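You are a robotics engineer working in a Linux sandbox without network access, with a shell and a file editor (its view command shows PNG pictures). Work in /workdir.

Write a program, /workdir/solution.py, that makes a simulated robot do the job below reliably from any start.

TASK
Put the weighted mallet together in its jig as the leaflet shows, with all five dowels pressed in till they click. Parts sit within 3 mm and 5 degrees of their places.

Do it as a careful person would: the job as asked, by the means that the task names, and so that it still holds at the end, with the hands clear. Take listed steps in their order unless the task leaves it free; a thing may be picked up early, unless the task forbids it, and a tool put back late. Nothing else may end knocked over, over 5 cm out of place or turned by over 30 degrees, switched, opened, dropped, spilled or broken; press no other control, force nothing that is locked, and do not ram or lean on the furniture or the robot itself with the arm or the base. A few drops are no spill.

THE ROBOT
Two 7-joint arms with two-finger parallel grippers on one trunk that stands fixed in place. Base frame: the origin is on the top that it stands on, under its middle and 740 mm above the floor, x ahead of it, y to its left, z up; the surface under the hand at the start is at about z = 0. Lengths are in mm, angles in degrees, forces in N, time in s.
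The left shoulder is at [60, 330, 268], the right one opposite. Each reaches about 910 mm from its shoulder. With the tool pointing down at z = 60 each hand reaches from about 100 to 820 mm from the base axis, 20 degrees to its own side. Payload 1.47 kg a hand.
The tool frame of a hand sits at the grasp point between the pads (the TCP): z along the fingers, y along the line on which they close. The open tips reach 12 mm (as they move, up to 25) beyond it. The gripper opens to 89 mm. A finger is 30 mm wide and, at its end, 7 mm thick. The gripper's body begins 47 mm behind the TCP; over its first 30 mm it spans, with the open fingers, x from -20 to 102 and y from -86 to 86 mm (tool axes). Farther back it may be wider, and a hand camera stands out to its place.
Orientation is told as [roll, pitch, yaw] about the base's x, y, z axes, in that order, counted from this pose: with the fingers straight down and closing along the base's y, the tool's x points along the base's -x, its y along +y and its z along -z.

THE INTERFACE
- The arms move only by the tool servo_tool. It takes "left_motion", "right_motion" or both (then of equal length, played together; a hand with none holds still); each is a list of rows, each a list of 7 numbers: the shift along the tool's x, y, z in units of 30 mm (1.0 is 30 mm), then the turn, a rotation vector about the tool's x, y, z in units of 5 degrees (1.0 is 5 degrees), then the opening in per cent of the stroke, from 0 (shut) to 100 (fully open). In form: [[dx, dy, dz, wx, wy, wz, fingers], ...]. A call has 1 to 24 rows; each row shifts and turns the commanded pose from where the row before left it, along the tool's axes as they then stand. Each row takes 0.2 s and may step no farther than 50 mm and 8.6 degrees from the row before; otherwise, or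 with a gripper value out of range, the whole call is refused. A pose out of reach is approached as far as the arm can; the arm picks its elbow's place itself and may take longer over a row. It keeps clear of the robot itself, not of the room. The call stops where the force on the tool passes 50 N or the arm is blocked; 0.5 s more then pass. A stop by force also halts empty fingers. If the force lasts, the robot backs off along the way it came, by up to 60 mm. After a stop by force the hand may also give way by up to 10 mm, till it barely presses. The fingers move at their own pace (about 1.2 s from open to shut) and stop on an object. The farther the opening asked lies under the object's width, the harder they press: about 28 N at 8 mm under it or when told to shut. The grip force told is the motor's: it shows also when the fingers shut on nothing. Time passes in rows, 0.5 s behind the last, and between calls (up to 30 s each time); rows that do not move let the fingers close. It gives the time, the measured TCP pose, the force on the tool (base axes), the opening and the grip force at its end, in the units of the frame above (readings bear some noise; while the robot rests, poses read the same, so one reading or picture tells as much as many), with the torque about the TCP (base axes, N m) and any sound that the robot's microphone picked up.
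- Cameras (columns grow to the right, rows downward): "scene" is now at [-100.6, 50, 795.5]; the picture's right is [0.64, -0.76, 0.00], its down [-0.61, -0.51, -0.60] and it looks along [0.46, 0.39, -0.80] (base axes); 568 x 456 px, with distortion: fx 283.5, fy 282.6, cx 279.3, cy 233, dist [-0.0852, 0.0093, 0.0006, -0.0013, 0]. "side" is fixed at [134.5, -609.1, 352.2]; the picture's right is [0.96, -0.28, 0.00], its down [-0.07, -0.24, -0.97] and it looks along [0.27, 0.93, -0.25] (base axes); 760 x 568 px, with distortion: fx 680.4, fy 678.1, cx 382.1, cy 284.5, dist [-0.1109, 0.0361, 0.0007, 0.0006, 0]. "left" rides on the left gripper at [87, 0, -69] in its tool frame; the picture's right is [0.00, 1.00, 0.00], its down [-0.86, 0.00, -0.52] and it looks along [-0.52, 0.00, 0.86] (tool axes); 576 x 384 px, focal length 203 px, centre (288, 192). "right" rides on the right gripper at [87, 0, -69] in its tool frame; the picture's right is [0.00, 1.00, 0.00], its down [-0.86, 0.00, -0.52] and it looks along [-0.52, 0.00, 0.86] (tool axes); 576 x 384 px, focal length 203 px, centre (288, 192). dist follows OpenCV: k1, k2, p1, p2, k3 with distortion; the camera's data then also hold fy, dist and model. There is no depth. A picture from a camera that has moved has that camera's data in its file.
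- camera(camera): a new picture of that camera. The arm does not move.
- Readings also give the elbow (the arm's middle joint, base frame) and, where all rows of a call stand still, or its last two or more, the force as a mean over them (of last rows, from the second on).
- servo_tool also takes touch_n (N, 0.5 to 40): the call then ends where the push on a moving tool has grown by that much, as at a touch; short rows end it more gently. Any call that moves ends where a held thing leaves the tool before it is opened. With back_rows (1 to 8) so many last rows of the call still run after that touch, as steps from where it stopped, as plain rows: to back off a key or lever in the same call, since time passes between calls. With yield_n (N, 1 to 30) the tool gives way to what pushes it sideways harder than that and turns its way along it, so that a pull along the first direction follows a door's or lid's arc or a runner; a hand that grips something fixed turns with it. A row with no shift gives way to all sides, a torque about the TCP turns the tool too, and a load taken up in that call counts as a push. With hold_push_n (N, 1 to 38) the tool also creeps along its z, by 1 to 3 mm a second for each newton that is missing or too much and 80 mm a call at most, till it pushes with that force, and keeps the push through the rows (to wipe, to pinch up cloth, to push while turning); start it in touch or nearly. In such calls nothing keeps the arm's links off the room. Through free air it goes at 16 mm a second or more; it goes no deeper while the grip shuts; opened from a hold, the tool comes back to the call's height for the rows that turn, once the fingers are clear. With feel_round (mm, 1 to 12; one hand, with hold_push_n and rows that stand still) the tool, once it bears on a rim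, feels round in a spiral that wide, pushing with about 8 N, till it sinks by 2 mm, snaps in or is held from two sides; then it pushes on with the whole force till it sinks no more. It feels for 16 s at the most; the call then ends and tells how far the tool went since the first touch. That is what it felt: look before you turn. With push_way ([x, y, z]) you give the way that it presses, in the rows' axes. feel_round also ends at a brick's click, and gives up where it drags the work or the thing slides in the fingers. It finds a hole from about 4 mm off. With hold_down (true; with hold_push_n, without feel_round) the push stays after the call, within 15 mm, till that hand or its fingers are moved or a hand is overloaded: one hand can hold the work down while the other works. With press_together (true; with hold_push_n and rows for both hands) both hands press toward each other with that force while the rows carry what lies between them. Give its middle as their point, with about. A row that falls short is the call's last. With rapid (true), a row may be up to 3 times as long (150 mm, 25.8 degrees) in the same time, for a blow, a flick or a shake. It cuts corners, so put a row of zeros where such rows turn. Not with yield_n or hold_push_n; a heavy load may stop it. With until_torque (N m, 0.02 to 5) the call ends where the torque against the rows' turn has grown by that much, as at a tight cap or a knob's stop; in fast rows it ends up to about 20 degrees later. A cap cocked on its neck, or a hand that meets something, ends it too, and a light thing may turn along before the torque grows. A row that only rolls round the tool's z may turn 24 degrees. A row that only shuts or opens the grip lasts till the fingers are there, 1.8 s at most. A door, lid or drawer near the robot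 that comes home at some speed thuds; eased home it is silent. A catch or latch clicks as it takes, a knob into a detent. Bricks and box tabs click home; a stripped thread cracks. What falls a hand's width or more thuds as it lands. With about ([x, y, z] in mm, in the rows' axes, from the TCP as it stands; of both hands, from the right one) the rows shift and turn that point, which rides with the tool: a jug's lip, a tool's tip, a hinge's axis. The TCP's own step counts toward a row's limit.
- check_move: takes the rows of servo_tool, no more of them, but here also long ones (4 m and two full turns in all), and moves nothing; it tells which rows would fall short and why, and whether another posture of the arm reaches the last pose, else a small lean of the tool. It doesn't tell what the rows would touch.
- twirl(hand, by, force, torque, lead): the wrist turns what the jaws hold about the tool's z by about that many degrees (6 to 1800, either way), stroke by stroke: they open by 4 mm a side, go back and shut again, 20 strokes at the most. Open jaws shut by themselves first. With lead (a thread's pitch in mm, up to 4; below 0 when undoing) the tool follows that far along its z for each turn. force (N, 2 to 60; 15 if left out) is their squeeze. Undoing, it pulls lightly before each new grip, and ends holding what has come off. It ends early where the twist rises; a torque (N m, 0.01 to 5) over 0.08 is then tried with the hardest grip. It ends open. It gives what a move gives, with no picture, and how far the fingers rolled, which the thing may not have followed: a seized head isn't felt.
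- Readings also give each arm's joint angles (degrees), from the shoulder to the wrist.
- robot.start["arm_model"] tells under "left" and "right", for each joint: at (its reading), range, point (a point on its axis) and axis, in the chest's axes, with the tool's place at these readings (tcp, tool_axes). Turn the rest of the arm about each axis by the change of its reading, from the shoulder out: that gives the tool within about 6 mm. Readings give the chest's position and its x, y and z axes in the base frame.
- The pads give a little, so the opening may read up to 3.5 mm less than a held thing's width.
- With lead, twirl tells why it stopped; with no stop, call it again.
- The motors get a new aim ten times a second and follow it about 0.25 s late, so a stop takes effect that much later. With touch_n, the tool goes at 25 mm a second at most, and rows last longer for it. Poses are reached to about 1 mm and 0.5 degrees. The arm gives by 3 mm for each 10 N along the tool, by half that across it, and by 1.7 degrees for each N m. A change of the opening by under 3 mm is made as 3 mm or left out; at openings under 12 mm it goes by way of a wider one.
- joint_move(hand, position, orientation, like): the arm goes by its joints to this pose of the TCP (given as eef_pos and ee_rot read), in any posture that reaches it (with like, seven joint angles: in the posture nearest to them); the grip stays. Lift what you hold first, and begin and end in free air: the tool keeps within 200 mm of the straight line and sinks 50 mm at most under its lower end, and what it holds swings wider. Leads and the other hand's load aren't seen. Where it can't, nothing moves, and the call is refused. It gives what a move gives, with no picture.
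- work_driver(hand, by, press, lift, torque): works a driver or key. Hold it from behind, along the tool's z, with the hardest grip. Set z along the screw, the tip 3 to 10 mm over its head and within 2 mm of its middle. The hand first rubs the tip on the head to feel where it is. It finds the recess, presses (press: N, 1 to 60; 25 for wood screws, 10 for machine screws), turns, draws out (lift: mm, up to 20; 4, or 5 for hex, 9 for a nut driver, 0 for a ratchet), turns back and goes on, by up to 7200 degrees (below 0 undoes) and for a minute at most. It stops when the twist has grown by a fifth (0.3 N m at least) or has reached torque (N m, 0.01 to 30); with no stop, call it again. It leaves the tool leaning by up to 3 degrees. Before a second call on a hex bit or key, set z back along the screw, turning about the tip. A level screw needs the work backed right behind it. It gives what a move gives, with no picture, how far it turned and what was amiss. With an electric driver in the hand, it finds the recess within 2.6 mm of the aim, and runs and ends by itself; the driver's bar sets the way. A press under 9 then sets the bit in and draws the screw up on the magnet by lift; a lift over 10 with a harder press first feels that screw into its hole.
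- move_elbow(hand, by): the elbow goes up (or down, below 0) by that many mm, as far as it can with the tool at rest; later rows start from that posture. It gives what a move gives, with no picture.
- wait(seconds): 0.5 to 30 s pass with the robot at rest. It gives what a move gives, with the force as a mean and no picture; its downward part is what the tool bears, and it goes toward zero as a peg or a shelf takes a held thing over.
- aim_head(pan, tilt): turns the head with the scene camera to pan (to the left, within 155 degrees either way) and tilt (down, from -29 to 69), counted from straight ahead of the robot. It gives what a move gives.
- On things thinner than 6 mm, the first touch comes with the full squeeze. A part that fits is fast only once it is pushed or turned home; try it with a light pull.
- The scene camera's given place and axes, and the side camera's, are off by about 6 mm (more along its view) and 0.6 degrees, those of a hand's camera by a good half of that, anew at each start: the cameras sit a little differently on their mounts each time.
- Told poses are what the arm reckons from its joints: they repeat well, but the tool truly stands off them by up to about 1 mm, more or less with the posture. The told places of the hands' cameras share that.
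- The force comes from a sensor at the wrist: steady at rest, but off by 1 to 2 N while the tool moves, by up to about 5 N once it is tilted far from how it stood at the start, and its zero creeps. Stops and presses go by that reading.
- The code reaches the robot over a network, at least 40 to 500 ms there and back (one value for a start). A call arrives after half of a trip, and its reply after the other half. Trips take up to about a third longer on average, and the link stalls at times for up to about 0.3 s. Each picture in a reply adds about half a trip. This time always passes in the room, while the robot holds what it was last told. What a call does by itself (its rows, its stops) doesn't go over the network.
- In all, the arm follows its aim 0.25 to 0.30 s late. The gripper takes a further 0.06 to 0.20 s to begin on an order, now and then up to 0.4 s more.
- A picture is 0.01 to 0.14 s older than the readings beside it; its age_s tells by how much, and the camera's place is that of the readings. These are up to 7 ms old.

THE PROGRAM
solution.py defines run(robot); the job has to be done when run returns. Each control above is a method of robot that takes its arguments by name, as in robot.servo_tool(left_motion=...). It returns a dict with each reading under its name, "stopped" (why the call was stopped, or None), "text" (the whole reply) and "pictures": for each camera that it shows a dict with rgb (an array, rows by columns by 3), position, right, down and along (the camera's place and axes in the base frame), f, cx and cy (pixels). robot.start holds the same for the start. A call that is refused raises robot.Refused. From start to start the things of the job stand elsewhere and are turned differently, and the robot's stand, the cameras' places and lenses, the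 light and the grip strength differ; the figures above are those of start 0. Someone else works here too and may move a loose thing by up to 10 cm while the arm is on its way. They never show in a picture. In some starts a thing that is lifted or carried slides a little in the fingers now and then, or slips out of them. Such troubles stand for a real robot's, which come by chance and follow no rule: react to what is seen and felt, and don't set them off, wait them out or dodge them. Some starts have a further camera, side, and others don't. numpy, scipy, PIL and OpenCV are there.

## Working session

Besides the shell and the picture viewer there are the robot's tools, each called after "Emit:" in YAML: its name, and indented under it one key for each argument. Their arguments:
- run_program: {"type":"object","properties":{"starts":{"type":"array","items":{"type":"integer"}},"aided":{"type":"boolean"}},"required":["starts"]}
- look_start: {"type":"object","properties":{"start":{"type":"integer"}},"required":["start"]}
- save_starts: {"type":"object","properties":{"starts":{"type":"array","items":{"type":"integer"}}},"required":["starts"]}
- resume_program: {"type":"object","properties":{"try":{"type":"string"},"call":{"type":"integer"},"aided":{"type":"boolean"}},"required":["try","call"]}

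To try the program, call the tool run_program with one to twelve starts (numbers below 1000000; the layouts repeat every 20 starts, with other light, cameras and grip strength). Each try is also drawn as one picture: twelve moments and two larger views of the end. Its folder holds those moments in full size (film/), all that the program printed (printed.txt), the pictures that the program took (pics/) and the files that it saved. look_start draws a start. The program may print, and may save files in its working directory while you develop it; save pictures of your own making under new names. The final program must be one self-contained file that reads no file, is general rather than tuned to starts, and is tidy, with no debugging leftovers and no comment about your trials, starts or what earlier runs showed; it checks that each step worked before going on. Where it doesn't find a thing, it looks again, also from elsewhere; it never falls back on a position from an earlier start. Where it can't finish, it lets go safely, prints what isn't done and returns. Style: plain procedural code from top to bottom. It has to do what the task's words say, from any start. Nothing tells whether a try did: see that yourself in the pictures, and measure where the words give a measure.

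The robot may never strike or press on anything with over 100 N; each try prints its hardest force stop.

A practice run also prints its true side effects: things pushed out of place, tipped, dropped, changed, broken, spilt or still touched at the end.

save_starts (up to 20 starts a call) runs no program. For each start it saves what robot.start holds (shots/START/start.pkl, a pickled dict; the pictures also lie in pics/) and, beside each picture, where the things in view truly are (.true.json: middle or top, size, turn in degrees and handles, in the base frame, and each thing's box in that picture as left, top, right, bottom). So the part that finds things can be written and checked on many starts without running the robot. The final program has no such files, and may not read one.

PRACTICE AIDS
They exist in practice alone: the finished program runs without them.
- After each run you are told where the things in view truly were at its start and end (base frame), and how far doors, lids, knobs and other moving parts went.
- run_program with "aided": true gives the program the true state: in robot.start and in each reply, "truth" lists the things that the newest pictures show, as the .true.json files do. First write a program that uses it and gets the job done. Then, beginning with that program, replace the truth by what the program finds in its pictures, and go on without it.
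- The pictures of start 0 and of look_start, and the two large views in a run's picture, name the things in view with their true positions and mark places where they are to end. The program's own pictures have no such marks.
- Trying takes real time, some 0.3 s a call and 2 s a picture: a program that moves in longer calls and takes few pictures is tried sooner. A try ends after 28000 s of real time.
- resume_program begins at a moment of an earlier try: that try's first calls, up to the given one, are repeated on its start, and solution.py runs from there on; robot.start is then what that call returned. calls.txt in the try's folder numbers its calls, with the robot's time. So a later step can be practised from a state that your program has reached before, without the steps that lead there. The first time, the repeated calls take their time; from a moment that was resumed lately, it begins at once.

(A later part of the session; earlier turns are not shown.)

```bash
cd /workdir; cat src/p2.py
```

```text
# ---------------------------------------------------------------- Moving

def reading(hand, name):
    return np.array(robot_state['reading'][f'{hand}_{name}'], float)


def joints_of(hand):
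    return reading(hand, 'joint angles')


def gap_of(hand):
    return float(reading(hand, 'finger_gap'))


def tool_of(hand):
    tool = shift(*reading(hand, 'eef_pos'))
    tool[:3, :3] = Rotation.from_euler('xyz', reading(hand, 'ee_rot'), degrees=True).as_matrix()
    return tool @ FINGERS_DOWN


def load_of(hand):
    """What this hand holds: the thing, its pose in the tool frame and its width; or None."""
    return robot_state['load'].get(hand)


def call(control, **arguments):
    """Uses a control and keeps its readings; a held thing moves along, and its loss is a Trouble."""
    robot = robot_state['robot']
    try:
        reply = getattr(robot, control)(**arguments)
    except robot.Refused as refusal:
        raise Refusal(f'{control} was refused: {refusal}') from None
    robot_state['reading'] = reply
    robot_state['clicks'] += any(sound in str(reply.get('heard')) for sound in ('snap', 'click'))
    stopped = reply['stopped'] or ''
    for hand, load in list(robot_state['load'].items()):
        thing = load['thing']
        thing['pose'] = tool_of(hand) @ load['grip']
        if 'left the tool' in stopped or abs(gap_of(hand) - load['width']) > 4:
            del robot_state['load'][hand]
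            thing['lost'] = True
            robot_state['aim'][hand] = tool_of(hand)
            raise Trouble(f"the {thing['kind']} slipped out of the fingers")
    return stopped


def glide(hand, target, stride=20.0, **options):
    """Moves the tool along a straight line; says whether it was stopped on the way."""
    start = robot_state['aim'][hand]
    way, rotation = target[:3, 3] - start[:3, 3], turn_between(start, target)
    count = max(1, math.ceil(np.linalg.norm(way) / stride), math.ceil(np.linalg.norm(rotation) / 5))
    rows = [[*(way @ (start @ turn(*rotation * i / count))[:3, :3] / count / 30), *(rotation / count / 5),
             robot_state['opening'][hand]] for i in range(count)]
    robot_state['aim'][hand] = target
    for first in range(0, count, 24):
        stopped = call('servo_tool', **{f'{hand}_motion': np.array(rows[first:first + 24]).tolist()}, **options)
        if stopped:
            aim = tool_of(hand)
            if "row's line" in stopped:
                share = (aim[:3, 3] - start[:3, 3]) @ way / (way @ way + 1e-9)
                aim = shift(*way * share) @ start @ turn(*rotation * np.clip(share, 0, 1))
            robot_state['aim'][hand] = aim
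            return True
    return False


def set_gap(hand, gap):
    robot_state['opening'][hand] = float(np.clip(100 * gap / STROKE, 0, 100))
    glide(hand, robot_state['aim'][hand])


def outline_of(hand):
    """Points on the hand and on what it holds, in the tool frame."""
    points, load = hand_points(gap_of(hand)), load_of(hand)
    return np.vstack([points, carried(load['grip'], KINDS[load['thing']['kind']]['skin'])]) if load else points


def surroundings(hand):
    """The solids of all that is not held, and of the other arm."""
    held = [load['thing'] for load in robot_state['load'].values()]
    return solids_of(others_than(*held) + arm_bodies(OTHER[hand], joints_of(OTHER[hand])))


def parking_for(hand):
    """A pose and a posture that are out of the other arm's way."""
    side = 1 if hand == 'left' else -1
    for x, y in ((320, 420), (340, 330), (330, 260)):
        target = shift(x, side * y, 320) @ turn(z=-35 * side) @ FINGERS_DOWN
        posture = posture_for(hand, [target], solids_of(others_than()), 0)
        if posture is not None:
            return target, posture
    return tool_of(hand), joints_of(hand)


def obstacles_for(hand, part):
    """The solids of all but this part, and of the other arm once it is parked."""
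    return solids_of(others_than(part) + arm_bodies(OTHER[hand], parking_for(OTHER[hand])[1]))


def raised(tool, outline, height=CARRY_HEIGHT):
    """This pose, lifted till the lowest point of the outline is at least at that height."""
    return shift(z=max(0.0, height - carried(tool, outline)[:, 2].min())) @ tool


def rise(hand, height=CARRY_HEIGHT):
    aim = robot_state['aim'][hand]
    target = raised(aim, outline_of(hand), height)
    if target[2, 3] > aim[2, 3] + 2 and glide(hand, target):
        raise Trouble('the hand was stopped on its way up')


def room_left(hand, joints, outline, solids):
    """The clearances of the arm and of the hand with its load, on the way through free air."""
    tool = forward(hand, joints)[0]
    points = carried(tool, outline)
    free = clearances(points, solids_near(solids, tool[:3, 3], 330)).min()
    return np.array([arm_clearance(hand, joints, solids), min(free, points[:, 2].min() - CLUTTER_HEIGHT)])


def route(hand, goal):
    """Joint angles to pass through, so that the arm gets to the goal clear of everything."""
    start, outline, solids = joints_of(hand), outline_of(hand), surroundings(hand)
    at_ends = np.minimum(room_left(hand, start, outline, solids), room_left(hand, goal, outline, solids))
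    needed = np.minimum((25, 12), at_ends - 3)

    def clear(a, b):
        shares = np.linspace(0, 1, int(np.abs(b - a).max() / 2.5) + 3)[1:-1]
        return all((room_left(hand, a + (b - a) * share, outline, solids) >= needed).all()
                   for share in chance.permutation(shares))

    if clear(start, goal):
        return [goal]
    nodes = [start, goal]
    for spread in np.linspace(0.1, 1.5, 400):
        node = start + (goal - start) * chance.uniform(-0.1, 1.1) + chance.normal(0, spread, 7) * (25, 20, 25, 20, 20, 20, 0)
        if load_of(hand) and not keeps_side(node, side_of(start)):
            continue
        if (within_limits(hand, node) and forward(hand, node)[0][2, 2] < -0.4
                and (room_left(hand, node, outline, solids) >= (30, 15)).all()):
            nodes.append(node)
    nodes = np.array(nodes)
    lengths = np.linalg.norm((nodes[:, None] - nodes[None]) * (1, 1.5, 1, 1, 0.6, 0.6, 0.3), axis=2) + 25
    checked = set()
    for _ in range(600):
        before = dijkstra(lengths, indices=1, return_predecessors=True)[1]
        if before[0] < 0:
            break
        path = [0]
        while path[-1] != 1:
            path.append(before[path[-1]])
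        for a, b in zip(path, path[1:]):
            if (a, b) not in checked and not clear(nodes[a], nodes[b]):
                lengths[a, b] = lengths[b, a] = np.inf
                break
            checked.add((a, b))
        else:
            return list(nodes[path[1:]])
    raise Refusal('there is no free way for the arm')


def swing(hand, joints, tool):
    """Moves by the joints, in pieces so short that the robot makes no detours of its own."""
    start = joints_of(hand)
    count = math.ceil(np.abs((joints - start) / (50, 35, 50, 35, 60, 40, 120)).max() + 1e-6)
    for like in np.linspace(start, joints, count + 1)[1:]:
        pose = tool if np.allclose(like, joints) else forward(hand, like)[0]
        angles = Rotation.from_matrix((pose @ FINGERS_DOWN)[:3, :3]).as_euler('xyz', degrees=True)
        stopped = call('joint_move', hand=hand, position=pose[:3, 3].tolist(), orientation=angles.tolist(),
                       like=like.tolist())
        robot_state['aim'][hand] = tool_of(hand) if stopped else pose
        if stopped:
            raise Trouble(f'the arm was stopped on its way: {stopped}')


def travel(hand, target, posture):
    """Takes the tool to a pose in free air."""
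    if posture is None:
        raise Refusal('a place is out of reach')
    rise(hand)
    for joints in route(hand, posture)[:-1]:
        swing(hand, joints, forward(hand, joints)[0])
    swing(hand, posture, target)


def park(hand):
    target, posture = parking_for(hand)
    if np.linalg.norm(tool_of(hand)[:3, 3] - target[:3, 3]) > 5:
        travel(hand, target, posture)


def push_down(hand, lowest, force, at_rest):
    """Pushes straight down until a click, that height of the TCP or that force over the one at rest.

    Under load the arm also gives way sideways, which would tilt and wedge the work, so
    the aim is led against that, step by step.
    """
    line, clicks = tool_of(hand), robot_state['clicks']
    for _ in range(25):
        aim, now, push = robot_state['aim'][hand], tool_of(hand)[:3, 3], reading(hand, 'contact_force') - at_rest
        if now[2] <= lowest or push[2] > force or robot_state['clicks'] > clicks:
            break
        lead = (aim[:3, 3] - now + 0.12 * push)[:2] * (1 + 3 / max(push[2], 6))
        if glide(hand, shift(*line[:2, 3] + np.clip(lead, -9, 9) - aim[:2, 3], -1.5) @ aim):
            break
    glide(hand, shift(z=tool_of(hand)[2, 3] - line[2, 3]) @ line)


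# ---------------------------------------------------------------- Seeing

NOMINAL_MOUNT = shift(86.7, 0, -69.5) @ turn(y=-31.14) @ turn(z=90)


def hues_of(rgb):
    """log(red / green), log(green / blue) and the log of the brightness at each pixel."""
    logs = np.log(cv2.GaussianBlur(rgb, (0, 0), 1.0) + 6)
    return np.dstack([logs[..., 0] - logs[..., 1], logs[..., 1] - logs[..., 2], logs.mean(2)])


def grey_of(hues):
    """The hue that this camera gives the grey table."""
    pixels = hues[:220].reshape(-1, 3)
    pixels = pixels[pixels[:, 2] > np.percentile(pixels[:, 2], 15), :2]
    grey = np.array([0.04, 0.0])
    for reach in (0.2, 0.12, 0.07, 0.05):
        near = np.linalg.norm(pixels - grey, axis=1) < reach
        grey = np.median(pixels[near], axis=0) if near.any() else grey
    return np.r_[grey, 0].astype(np.float32)


def view_from(hand, picture):
    rgb = np.asarray(picture['rgb'], np.float32)
    hues = hues_of(rgb)
    red, green, blue = cv2.split(cv2.GaussianBlur(rgb, (0, 0), 1.0))
    shades = np.dstack([cv2.GaussianBlur(rgb.mean(2), (0, 0), 0.65), 1.3 * (red - green), 1.3 * (green - blue)])
    grey = robot_state['grey'].setdefault(hand, grey_of(hues))
    return dict(hand=hand, tool=tool_of(hand), gap=gap_of(hand), shades=shades, hues=hues - grey,
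                focal=picture['f'], centre=np.array([picture['cx'], picture['cy']]) - 0.5)


def look(hand):
    call('wait', seconds=0.5)
    return view_from(hand, robot_state['robot'].camera(camera=hand)['pictures'][hand])


def camera_of(view):
    return view['tool'] @ robot_state['mount'][view['hand']]


def project(view, points):
    """The pixels of these points, and their depths."""
    local = carried(inverse(camera_of(view)), points)
    depth = np.maximum(local[..., 2], 1.0)
    return local[..., :2] / depth[..., None] * view['focal'] + view['centre'], depth


def sample(image, pixels, interpolation=cv2.INTER_LINEAR):
    pixels = np.clip(pixels, -10, 1000).astype(np.float32)
    return cv2.remap(image, pixels[..., 0], pixels[..., 1], interpolation, borderMode=cv2.BORDER_REPLICATE)


def open_pixels(view):
    """1 where the picture shows neither its own border nor the gripper, else 0."""
    mask = np.zeros(view['shades'].shape[:2], np.float32)
    mask[4:-4, 4:-4] = 1
    for box in finger_boxes(view['gap']) + [(-40, 24, -56, 56, -75, -47)]:
        corners = box_corners(box)
        corners[:, 2] = np.maximum(corners[:, 2], -75)
        pixels = project(view, carried(view['tool'], corners))[0]
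        cv2.fillConvexPoly(mask, cv2.convexHull(np.round(pixels).astype(np.int32)), 0)
    return mask


def in_sight(view, points, blockers):
    """Which of the points are in the picture and hidden neither by the gripper nor by these solids."""
    if not len(points):
        return np.zeros(0, bool)
    frames, halves, _ = blockers
    eye = camera_of(view)[:3, 3]
    starts = (points + 2.5 * unit(eye - points)) @ frames[:, :3, :3].transpose(0, 2, 1) + frames[:, None, :3, 3]
    ways = (frames[:, :3, :3] @ eye + frames[:, :3, 3])[:, None] - starts
    ways = np.where(np.abs(ways) < 1e-9, 1e-9, ways)
    a, b = (halves[:, None] - starts) / ways, (-halves[:, None] - starts) / ways
    hidden = (np.maximum(np.minimum(a, b).max(2), 0) < np.minimum(np.maximum(a, b).min(2), 1)).any(0)
    pixels, depth = project(view, points)
    return ~hidden & (depth > 30) & (sample(open_pixels(view), pixels[None])[0] > 0.99)


def edges_facing(kind, pose, eye):
    """The places and directions of the edges that show from this point: outlines and sharp creases."""
    edges = KINDS[kind]['edges']
    toward = unit(carried(inverse(pose), eye) - edges[:, :3])
    a, b = (toward * edges[:, 6:9]).sum(1), (toward * edges[:, 9:12]).sum(1)
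    sharp = (edges[:, 6:9] * edges[:, 9:12]).sum(1) < 0.3
    more, less = np.maximum(a, b), np.minimum(a, b)
    shown = np.where(sharp, (more > 0.12) & ((less < 0.02) | (less > 0.12)), (more > 1e-3) & (less <= 1e-3))
    return carried(pose, edges[shown, :3]), edges[shown, 3:6] @ pose[:3, :3].T


def trace_edges(thing, view, width, blockers):
    """Looks for the thing's edges up to width pixels from where they should be.

    Gives the points in sight, their normals in the picture, the offsets found and how clear they are.
    """
    points, directions = edges_facing(thing['kind'], thing['pose'], camera_of(view)[:3, 3])
    seen = in_sight(view, points, blockers)
    if not seen.any():
        return np.zeros((0, 3)), np.zeros((0, 2)), np.zeros(0), np.zeros(0)
    points, directions = points[seen], directions[seen]
    pixels = project(view, points)[0]
    along = unit(project(view, points + 0.1 * directions)[0] - pixels)
    normals = along[:, ::-1] * (1, -1)
    steps = np.arange(-width - 1, width + 1.01, 0.5)
    lines = pixels[:, None] + steps[None, :, None] * normals[:, None]
    left, middle, right = (sample(view['shades'], lines + side * along[:, None], cv2.INTER_CUBIC) for side in (-1, 0, 1))
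    mean = (left + middle + right) / 3
    across = np.linalg.norm(mean[:, 2:] - mean[:, :-2], axis=2)
    lengthwise = np.linalg.norm(right - left, axis=2)[:, 2:-2] / 2
    before, at, after, steps = across[:, :-2], across[:, 1:-1], across[:, 2:], steps[2:-2]
    clear = at ** 2 / (at ** 2 + 4 * lengthwise ** 2 + 9) * ((at >= before) & (at > after))
    rows, best = np.arange(len(points)), (clear * at ** 0.3 * np.exp(-0.5 * (steps / width) ** 2)).argmax(1)
    before, at, after = before[rows, best], at[rows, best], after[rows, best]
    offsets = steps[best] + np.clip(0.25 * (before - after) / np.minimum(before - 2 * at + after, -1e-6), -0.3, 0.3)
    return points, normals, offsets, clear[rows, best]


def blockers_of(thing):
    return solids_near(solids_of(others_than(thing)), middle_of(thing), 300)


def fit(entries, views, widths=(6, 4, 2.5, 1.5, 1.5), mount=None, focus=None):
    """Moves things till their edges lie on those in the pictures.

    Each entry is a thing, the axes in which it may move, and how far it is likely to be off along and
    about them. With mount (six such figures) the camera's place on the hand is fitted too.
    With a focus, the edges near that point count most.
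    """
    slack = np.concatenate([entry[2] for entry in entries] + [mount or (0,) * 6]) * np.tile(
        np.r_[1, 1, 1, np.radians([1, 1, 1])], len(entries) + 1)
    moved = np.zeros(len(slack))
    blockers = [blockers_of(entry[0]) for entry in entries]
    for width in widths:
        rows, offsets, weights = [], [], []
        for (number, (thing, axes, _)), view in itertools.product(enumerate(entries), views):
            points, normals, found, clear = trace_edges(thing, view, width, blockers[number])
            camera = camera_of(view)
            local = carried(inverse(camera), points)
            slope = np.c_[normals, -(normals * local[:, :2]).sum(1) / local[:, 2]] * view['focal'] / local[:, 2:]
            in_world = slope @ camera[:3, :3].T
            block = np.zeros((len(points), len(slack)))
            block[:, 6 * number:6 * number + 6] = np.c_[in_world @ axes, np.cross(points - middle_of(thing), in_world) @ axes]
            block[:, -6:] = -np.c_[slope, np.cross(local, slope)]
            rows.append(block * slack)
            offsets.append(found)
            near = 1 / (1 + ((points - focus) ** 2).sum(1) / 60 ** 2) if focus is not None else 1
            weights.append(near * clear ** 2)
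        rows, offsets, weights = np.vstack(rows), np.concatenate(offsets), np.concatenate(weights)
        step = np.zeros(len(slack))
        for scale in (1.0, 0.5, 0.3, 0.3):
            robust = 2 * weights / (1 + ((offsets - rows @ step) / (scale * width)) ** 2)
            step = np.linalg.solve(rows.T @ (rows * robust[:, None]) + np.eye(len(slack)), rows.T @ (robust * offsets) - moved)
        moved += step
        step = (step * slack).reshape(-1, 6)
        for (thing, axes, _), change in zip(entries, step):
            middle = middle_of(thing)
            thing['pose'] = (shift(*middle + axes @ change[:3]) @ turn(*np.degrees(axes @ change[3:]))
                             @ shift(*-middle) @ thing['pose'])
        if mount:
            hand = views[0]['hand']
            robot_state['mount'][hand] = robot_state['mount'][hand] @ shift(*step[-1, :3]) @ turn(*np.degrees(step[-1, 3:]))


def flat(thing, reach, spin):
    """An entry for fit: the thing slides and turns on what it lies on."""
    still = is_round(thing) and abs(thing['pose'][2, 2]) > 0.9
    return thing, np.eye(3), (reach, reach, 0, 0, 0, 0 if still else spin)


def likeness(kind, hues):
    u, v, spread_u, spread_v = KINDS[kind]['hue']
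    return np.exp(-0.5 * (((hues[..., 0] - u) / spread_u) ** 2 + ((hues[..., 1] - v) / spread_v) ** 2))


def with_known_edges(views):
    """The views, each with a mask of the edges that the known things account for."""
    marked = []
    for view in views:
        mask = np.zeros(view['shades'].shape[:2], np.uint8)
        for thing in others_than():
            if 'edges' in KINDS[thing['kind']]:
                points, directions = edges_facing(thing['kind'], thing['pose'], camera_of(view)[:3, 3])
                seen = in_sight(view, points, blockers_of(thing))
                ends = project(view, np.stack([points - 2.5 * directions, points + 2.5 * directions], 1)[seen])[0]
                cv2.polylines(mask, list(np.round(ends).astype(np.int32)), False, 1, 4)
        marked.append(dict(view, known=mask.astype(np.float32)))
    return marked


def support(thing, views):
    """How well the pictures bear the thing out, by its edges and by its colour: each from 0 to 1."""
    blockers, middle = blockers_of(thing), middle_of(thing)
    edges, colours = np.array([0.0, 1e-9]), np.array([0.0, 1e-9])
    for view in views:
        weight = (200 / np.linalg.norm(camera_of(view)[:3, 3] - middle)) ** 3
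        points, _, offsets, clear = trace_edges(thing, view, 2, blockers)
        if len(points):
            new = 1 - sample(view['known'], project(view, points)[0][None])[0] if 'known' in view else np.ones(len(points))
            edges += weight * np.array([(new * clear * np.exp(-0.5 * (offsets / 0.9) ** 2)).sum(), (0.4 + 0.6 * new).sum() + 3])
            inner = np.vstack([points + unit(middle - points) * depth for depth in (3, 6)])
            alike = likeness(thing['kind'], sample(view['hues'], project(view, inner)[0][None])[0])
            colours += weight * np.array([alike.sum(), len(alike)])
    return edges[0] / edges[1], colours[0] / colours[1]


def plan_view(views, plane, reach, pitch):
    """For each view: its shades and hues on a square of this plane, how much each cell counts and which are new."""
    ticks = np.arange(-reach, reach + pitch, pitch)
    grid = np.dstack([*np.meshgrid(ticks, ticks, indexing='ij'), np.zeros((len(ticks),) * 2)])
    points = carried(plane, grid)
    for view in views:
        pixels, depth = project(view, points)
        toward = camera_of(view)[:3, 3] - points
        distance = np.linalg.norm(toward, axis=2)
        weight = (sample(open_pixels(view), pixels) > 0.99) * (depth > 30) * (
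            200 * np.maximum(toward @ plane[:3, 2], 0) / distance ** 2) ** 2
        weight = cv2.erode(weight.astype(np.float32), np.ones((5, 5), np.uint8))
        new = 1 - sample(view['known'], pixels) if 'known' in view else 1
        yield sample(view['shades'], pixels), sample(view['hues'], pixels), weight, new


def best_matches(field, pattern, spins, pitch, gain, count):
    """Slides and turns a pattern (x, y, value) over a field; gives scores with poses in the field's plane."""
    size = len(field)
    padded = fft.next_fast_len(size + int(np.abs(pattern[0]).max() * 1.1 / pitch))
    spectrum = fft.fft2(field.astype(np.complex64), (padded, padded))
    best, best_spin = np.full(field.shape, -1.0, np.float32), np.zeros(field.shape)
    for spin in spins:
        cells = np.round(pattern[0] @ turn(z=spin)[:2, :2].T / pitch).astype(int)
        kernel = np.zeros((padded, padded), np.complex64)
        twist = np.exp(2j * math.radians(spin)) if np.iscomplexobj(pattern[1]) else 1
        np.add.at(kernel, (cells[:, 0], cells[:, 1]), pattern[1] * twist / len(cells))
        score = fft.ifft2(spectrum * np.conj(fft.fft2(kernel)))[:size, :size].real * gain
        best_spin[score > best] = spin
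        best = np.maximum(best, score)
    peaks = np.argwhere(best == ndimage.maximum_filter(best, int(12 / pitch) * 2 + 1))
    peaks = peaks[np.argsort(-best[peaks[:, 0], peaks[:, 1]])[:count]]
    return [(best[i, j], shift((i - size // 2) * pitch, (j - size // 2) * pitch) @ turn(z=best_spin[i, j])) for i, j in peaks]


def search(kind, views, ground, stance, reach, count=4):
    """Scores and poses at which a thing of this kind, turned by stance, may rest on the ground plane."""
    spec = KINDS[kind]
    resting = resting_pose(kind, stance)
    points, directions = edges_facing(kind, resting, (0, 0, 1e6))
    height, size = np.median(points[:, 2]), np.linalg.norm(points[:, :2], axis=1).max()
    pitch = 1.5 if size < 50 else 2.0
    reach = pitch * math.ceil((reach + size) / pitch)
    edges, colour, total = 0, 0, 1e-6
    for shades, hues, weight, new in plan_view(views, ground @ shift(z=height), reach, pitch):
        slopes = (cv2.Sobel(shades, cv2.CV_32F, 0, 1) + 1j * cv2.Sobel(shades, cv2.CV_32F, 1, 0)) / 8
        edges = edges + weight * new * (slopes ** 2).sum(2) / ((np.abs(slopes) ** 2).sum(2) + 25)
        colour, total = colour + weight * likeness(kind, hues), total + weight
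    gain = np.sqrt(cv2.GaussianBlur(colour / total, (0, 0), min(size, 35) / 2 / pitch))
    normals = (directions[:, 1] - 1j * directions[:, 0]) ** 2
    turns = spec.get('turns', (0, 1 if 'radius' in spec and tilt_of(stance) < 1 else 180))
    spins = np.arange(*turns, min(8, 200 / size))
    matches = best_matches(edges / total, (points[:, :2], normals), spins, pitch, gain, count)
    flips = (0, 180) if kind == 'handle' else (0, 45, 90, 135) if kind == 'weight' and len(spins) > 1 else (0,)
    return [(score, ground @ pose @ turn(z=flip) @ resting) for score, pose in matches for flip in flips if score > 0.12]
```

```bash
cd /workdir; cat src/p3.py
```

```text
# ---------------------------------------------------------------- Finding things

def overlap(thing):
    """How deep the thing would stick in the table or in what else is known to be there; below 0 if it floats."""
    points = carried(thing['pose'], KINDS[thing['kind']]['skin'])
    points = np.vstack([points, (points + middle_of(thing)) / 2, middle_of(thing)])
    return -clearances(points, blockers_of(thing)).min()


def plausibility(thing):
    """Nothing for a thing that would stick in another, and less than 1 for one that rests on nothing known."""
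    depth = overlap(thing)
    return 0.0 if depth > (3.5 if is_round(thing) else 6) else 0.7 if depth < -3.5 else 1.0


def score_of(thing, views):
    edges, colour = support(thing, views)
    return edges * min(1.0, colour / 0.5)


def best_of(finds):
    return max([(0.0, None)] + finds, key=lambda find: find[0])


def lying_level(kind, guesses, views):
    """Scores and measured poses of a thing that rests on something level, from guesses at them."""
    finds = []
    for _, pose in guesses:
        thing = dict(kind=kind, pose=pose)
        if -4 < overlap(thing) < 9:
            fit([flat(thing, 5, 5)], views)
            finds.append((score_of(thing, views) * plausibility(thing), thing['pose']))
    return finds


def finds_on(kind, views, ground, reach):
    """Scores and poses at which a thing of this kind stands on the ground plane."""
    return lying_level(kind, search(kind, views, ground, shift(), reach), views)


def straight_edges(views, plane, reach, length, spin, count):
    """Scores and poses of straight lines along the plane's y, beyond which it gets brighter along x."""
    steps, total = 0, 1e-6
    for _, hues, weight, _ in plan_view(views, plane, reach, 3.0):
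        slope = cv2.Sobel(cv2.GaussianBlur(hues[..., 2], (0, 0), 1.0), cv2.CV_32F, 0, 1) / 8
        steps, total = steps + weight * np.tanh(slope / 0.03), total + weight
    along = np.arange(-length / 2 - 45, length / 2 + 46, 3.0)
    pattern = np.c_[0 * along, along], np.where(np.abs(along) <= length / 2, 1.0, -0.5)
    matches = best_matches(steps / total, pattern, np.arange(-spin, spin + 0.1, 1.0), 3.0, 1.0, count)
    return [(score, plane @ pose) for score, pose in matches if score > 0.35]


def jig_pose():
    return all_of('jig')[0]['pose']


def find_fixtures(views):
    """Finds the jig and the rack of dowels; says whether both were found."""
    for kind in ('jig', 'rack'):
        if not all_of(kind):
            score, pose = best_of(finds_on(kind, views, shift(400, 150), 400))
            if score < 0.22:
                return False
            things.append(dict(kind=kind, pose=pose, fixed=True))
    return True


def find_room(views):
    """Finds the wall on the jig's left and the leaflets that lean behind it."""
    things[:] = others_than(*all_of('wall'), *all_of('leaflet'))
    for _, pose in straight_edges(views, jig_pose() @ shift(0, 450) @ turn(z=-90), 249, 400, 2, 1):
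        things.append(dict(kind='wall', pose=shift(y=pose[1, 3])))
    for _, pose in straight_edges(views, jig_pose() @ shift(100, -250), 600, 420, 9, 20):
        apart = all(np.linalg.norm(pose[:3, 3] - other['pose'][:3, 3]) > 430 for other in all_of('leaflet'))
        if apart and 60 < carried(inverse(jig_pose()), pose[:3, 3])[0] < 200:
            things.append(dict(kind='leaflet', pose=pose @ turn(y=LEAFLET_LEAN)))


def look_at(hand, point, distance, heading):
    """Takes the open hand to where its camera sees this point, and looks. Gives a list of one view, or of none."""
    solids, outline = surroundings(hand), hand_points(STROKE)
    bearing = heading_of(np.subtract(point[:2], SHOULDERS[hand][:2]))
    options, refusals = itertools.product((0, -15, 15, -30, 30, -45), (0, 30, -30, 60, -60), (0, 50, 100)), 0
    for lean, swing, farther in sorted(options, key=lambda option: np.abs(option) @ (2, 1, 0.7)):
        tool = (shift(*point) @ turn(z=bearing) @ turn(y=lean) @ shift(z=distance + farther)
                @ pointing_down(heading + swing - bearing))
        points = carried(tool, outline)
        if refusals < 3 and points[:, 2].min() > CARRY_HEIGHT and clearances(points, solids).min() > 25:
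            posture = posture_for(hand, [tool], solids, 0)
            if posture is not None:
                try:
                    travel(hand, tool, posture)
                    return [look(hand)]
                except Refusal:
                    refusals += 1
    return []


def looks_round(hand, point, distance, headings=(70, 0, -70)):
    return [view for heading in headings for view in look_at(hand, point, distance, heading)]


def overview(twist=0.0, more=()):
    """Views of the table all round the jig."""
    places = [(-260, -240, 70), (-90, -260, 90), (70, -250, 100), (0, 230, 0), (-250, 200, 0), *more]
    return [view for x, y, heading in places
            for view in look_at('left', carried(jig_pose(), (x, y, 0)), 230, heading + twist)]


def calibrate(hand):
    """Measures where the camera sits on the hand, by the fixtures seen from three sides; gives the views."""
    views = looks_round(hand, carried(jig_pose(), (-70, -60, 0)), 170, (90, 0, -90))
    if not views:
        raise Trouble('the jig cannot be looked at')
    reach = 5 if not robot_state['calibrated'] else 0
    entries = [flat(thing, reach, reach / 3) for thing in all_of('jig') + all_of('rack')]
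    for widths in ((12, 9, 6, 4), (4, 2.5, 1.5, 1.5)):
        fit(entries, views, widths, mount=(3, 3, 4, 0.4, 0.4, 0.4))
    robot_state['calibrated'].add(hand)
    return views


def register(view, focus):
    """Corrects the view's tool pose by what it shows of the fixtures and the work round this point."""
    hand = view['hand']
    mount = robot_state['mount'][hand]
    entries = [flat(thing, 0, 0) for thing in others_than() if thing.get('fixed')]
    fit(entries, [view], (3, 2, 1.5), mount=(0.6, 0.6, 0.6, 0.1, 0.1, 0.1), focus=focus)
    view['tool'] = camera_of(view) @ inverse(mount)
    robot_state['mount'][hand] = mount
    return view


def survey():
    """Finds the fixtures, the room and the loose parts."""
    views = [view_from(hand, robot_state['robot'].start['pictures'][hand]) for hand in SHOULDERS]
    for way in ((-60, -40, 70), (-40, -60, 30), (0, 120, 0), None):
        if find_fixtures(views):
            break
        if way is None:
            raise Trouble('the jig and the rack were not found')
        glide('left', shift(*way) @ robot_state['aim']['left'])
        views.append(look('left'))
    find_room(views)
    park('right')
    far_views, views = views, calibrate('left')
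    things.extend(dict(kind='dowel', pose=all_of('rack')[0]['pose'] @ shift(x, y, 4)) for x, y in RACK_HOLES)
    views += overview()
    find_room(views + far_views[1:2])
    middle = jig_pose() @ shift(-90, -30)
    for kind in LOOSE_PARTS:
        score, pose = best_of(finds_on(kind, with_known_edges(views), middle, 430))
        things.append(dict(kind=kind, pose=pose if score > SURE else middle, lost=score <= SURE, unseen=score <= SURE))
        if score > SURE:
            robot_state['spots'].append(middle_of(things[-1]) * (1, 1, 0))
    robot_state['first views'] = with_known_edges(views)


def confirm(part, view):
    """Measures a part where it is thought to be, or finds it on the table close by; says whether it was seen."""
    x, y, _ = middle_of(part)
    part['lost'] = True
    again, views = dict(kind=part['kind'], pose=part['pose']), with_known_edges([view])
    fit([flat(again, 3, 3)], views)
    finds = [(score_of(again, views) + 0.04, again['pose'])] + finds_on(part['kind'], views, shift(x, y), 130)
    score, pose = best_of(finds)
    if score > SURE:
        part.update(pose=pose, lost=False)
    return not part['lost']


def stances_of(kind):
    """The ways in which a part may lie on something level."""
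    if 'radius' in KINDS[kind]:
        return [shift(), turn(y=90)]
    return [shift()] + {'block': [turn(x=90), turn(y=90)], 'handle': [turn(x=90)]}.get(kind, [turn(y=90)])


def dropped(kind, pose):
    """This pose, at the lowest height at which the part sticks in nothing."""
    thing = dict(kind=kind, pose=pose)
    thing['pose'] = shift(z=-foot_of(thing)) @ pose
    while overlap(thing) > 1 and foot_of(thing) < 80:
        thing['pose'] = shift(z=2) @ thing['pose']
    return thing['pose']


def leaning(kind, pose, views):
    """The score and pose of a part near this level pose that may lean in any way."""
    thing, finds = dict(kind=kind, pose=pose), []
    middle = middle_of(thing)
    views = sorted(views, key=lambda view: np.linalg.norm(camera_of(view)[:3, 3] - middle))[:4]
    frame = shift(*middle) @ turn(z=heading_of(min(pose[:3, :3].T, key=lambda axis: abs(axis[2]))))
    leans = [(0, 0)] + [lean for angle in (14, -14, 30, -30) for lean in ((0, angle), (angle, 0))]
    for start in [pose] + [dropped(kind, frame @ turn(*lean) @ inverse(frame) @ pose) for lean in leans]:
        thing['pose'] = start
        axes, spin = (start[:3, :3], 0) if is_round(thing) else (np.eye(3), 10)
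        for widths in ((10, 7, 5, 3), (3, 2, 1.5)):
            fit([(thing, axes, (6, 6, 6, 10, 10, spin))], views, widths)
        finds.append((score_of(thing, views) * plausibility(thing) - 0.06, thing['pose']))
    return max(finds, key=lambda find: find[0])


def seated(kind, site, views):
    """The score and pose of a part as it may sit in its place, all the way down or not."""
    finds = []
    for height in np.arange(0, site['entry'] + 4, 4):
        thing = dict(kind=kind, pose=pose_at(site, height))
        fit([(thing, np.eye(3), (0.6, 0.6, 1.5, 0.4, 0.4, 0 if is_round(thing) else 0.6))], views, (3, 2, 1.5, 1.5))
        finds.append((score_of(thing, views) - 0.03 * (height > 0), thing['pose']))
    return max(finds, key=lambda find: find[0])


def apart(kind, finds, count):
    """The best few of these finds that lie in different places."""
    kept, middle = [], KINDS[kind]['middle']
    for score, pose in sorted(finds, key=lambda find: -find[0]):
        if all(np.linalg.norm((carried(pose, middle) - carried(other, middle))[:2]) > 15 for _, other in kept):
            kept.append((score, pose))
    return kept[:count]


def credit(part, score, pose):
    """What is left of a find's score if it looks like what was there all along, or has failed before."""
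    found = dict(kind=part['kind'], pose=pose)
    if not part.get('unseen'):
        score -= max(0.0, score_of(found, robot_state['first views']) - 0.08)
    return score * 0.6 ** sum(np.linalg.norm(middle_of(found) - place) < 15 for place in part['doubted'])


def finds_anyhow(part, views, centre, reach, sites):
    """The likeliest scores and poses of a part within reach of the centre: in a site, level on something, or leaning."""
    kind, marked, tops = part['kind'], with_known_edges(views), {0}
    for thing in others_than():
        if 'hue' in KINDS[thing['kind']] and solid_distances(np.array([centre]), solids_of([thing])).min() < reach + 70:
            tops.add(round(carried(thing['pose'], (0, 0, KINDS[thing['kind']]['boxes'][0][5]))[2] / 2) * 2)
    finds = [seated(kind, site, views if kind == 'weight' else marked) for site in sites
             if np.linalg.norm(site['frame'][:2, 3] - centre[:2]) < reach + 20]
    for stance in stances_of(kind):
        guesses = [guess for top in tops for guess in search(kind, marked, shift(*centre[:2], top), stance, reach, 6)]
        finds += lying_level(kind, guesses, marked) + [leaning(kind, pose, marked) for _, pose in apart(kind, guesses, 2)]
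    return apart(kind, [(credit(part, score, pose), pose) for score, pose in apart(kind, finds, 8)], 2)


def seek(part, sites):
    """Finds a part that is not where it was thought to be, however it has come to lie."""
    centre, finds = middle_of(part) * (1, 1, 0), []
    views = looks_round('left', centre, 150) or [look('left')]
    for reach in (150, 430, 430):
        if reach > 150:
            centre = carried(jig_pose(), (-90, -30, 0))
            views += overview(chance.uniform(-70, 20), [(-40, 0, 0), (-280, -30, 0)])
        for score, pose in finds_anyhow(part, views, centre, reach, sites):
            if score > SURE / 2 and best_of(finds)[0] < CERTAIN:
                middle = carried(pose, KINDS[part['kind']]['middle'])
                close = looks_round('left', middle, 115)
                views += close
                finds += finds_anyhow(part, close or views, middle, 24, sites)
        score, pose = best_of(finds)
        if score > (CERTAIN if reach == 150 else SURE):
            part.update(pose=pose, lost=False, unseen=False)
            return
    raise Trouble(f"the {part['kind']} was not found")
```

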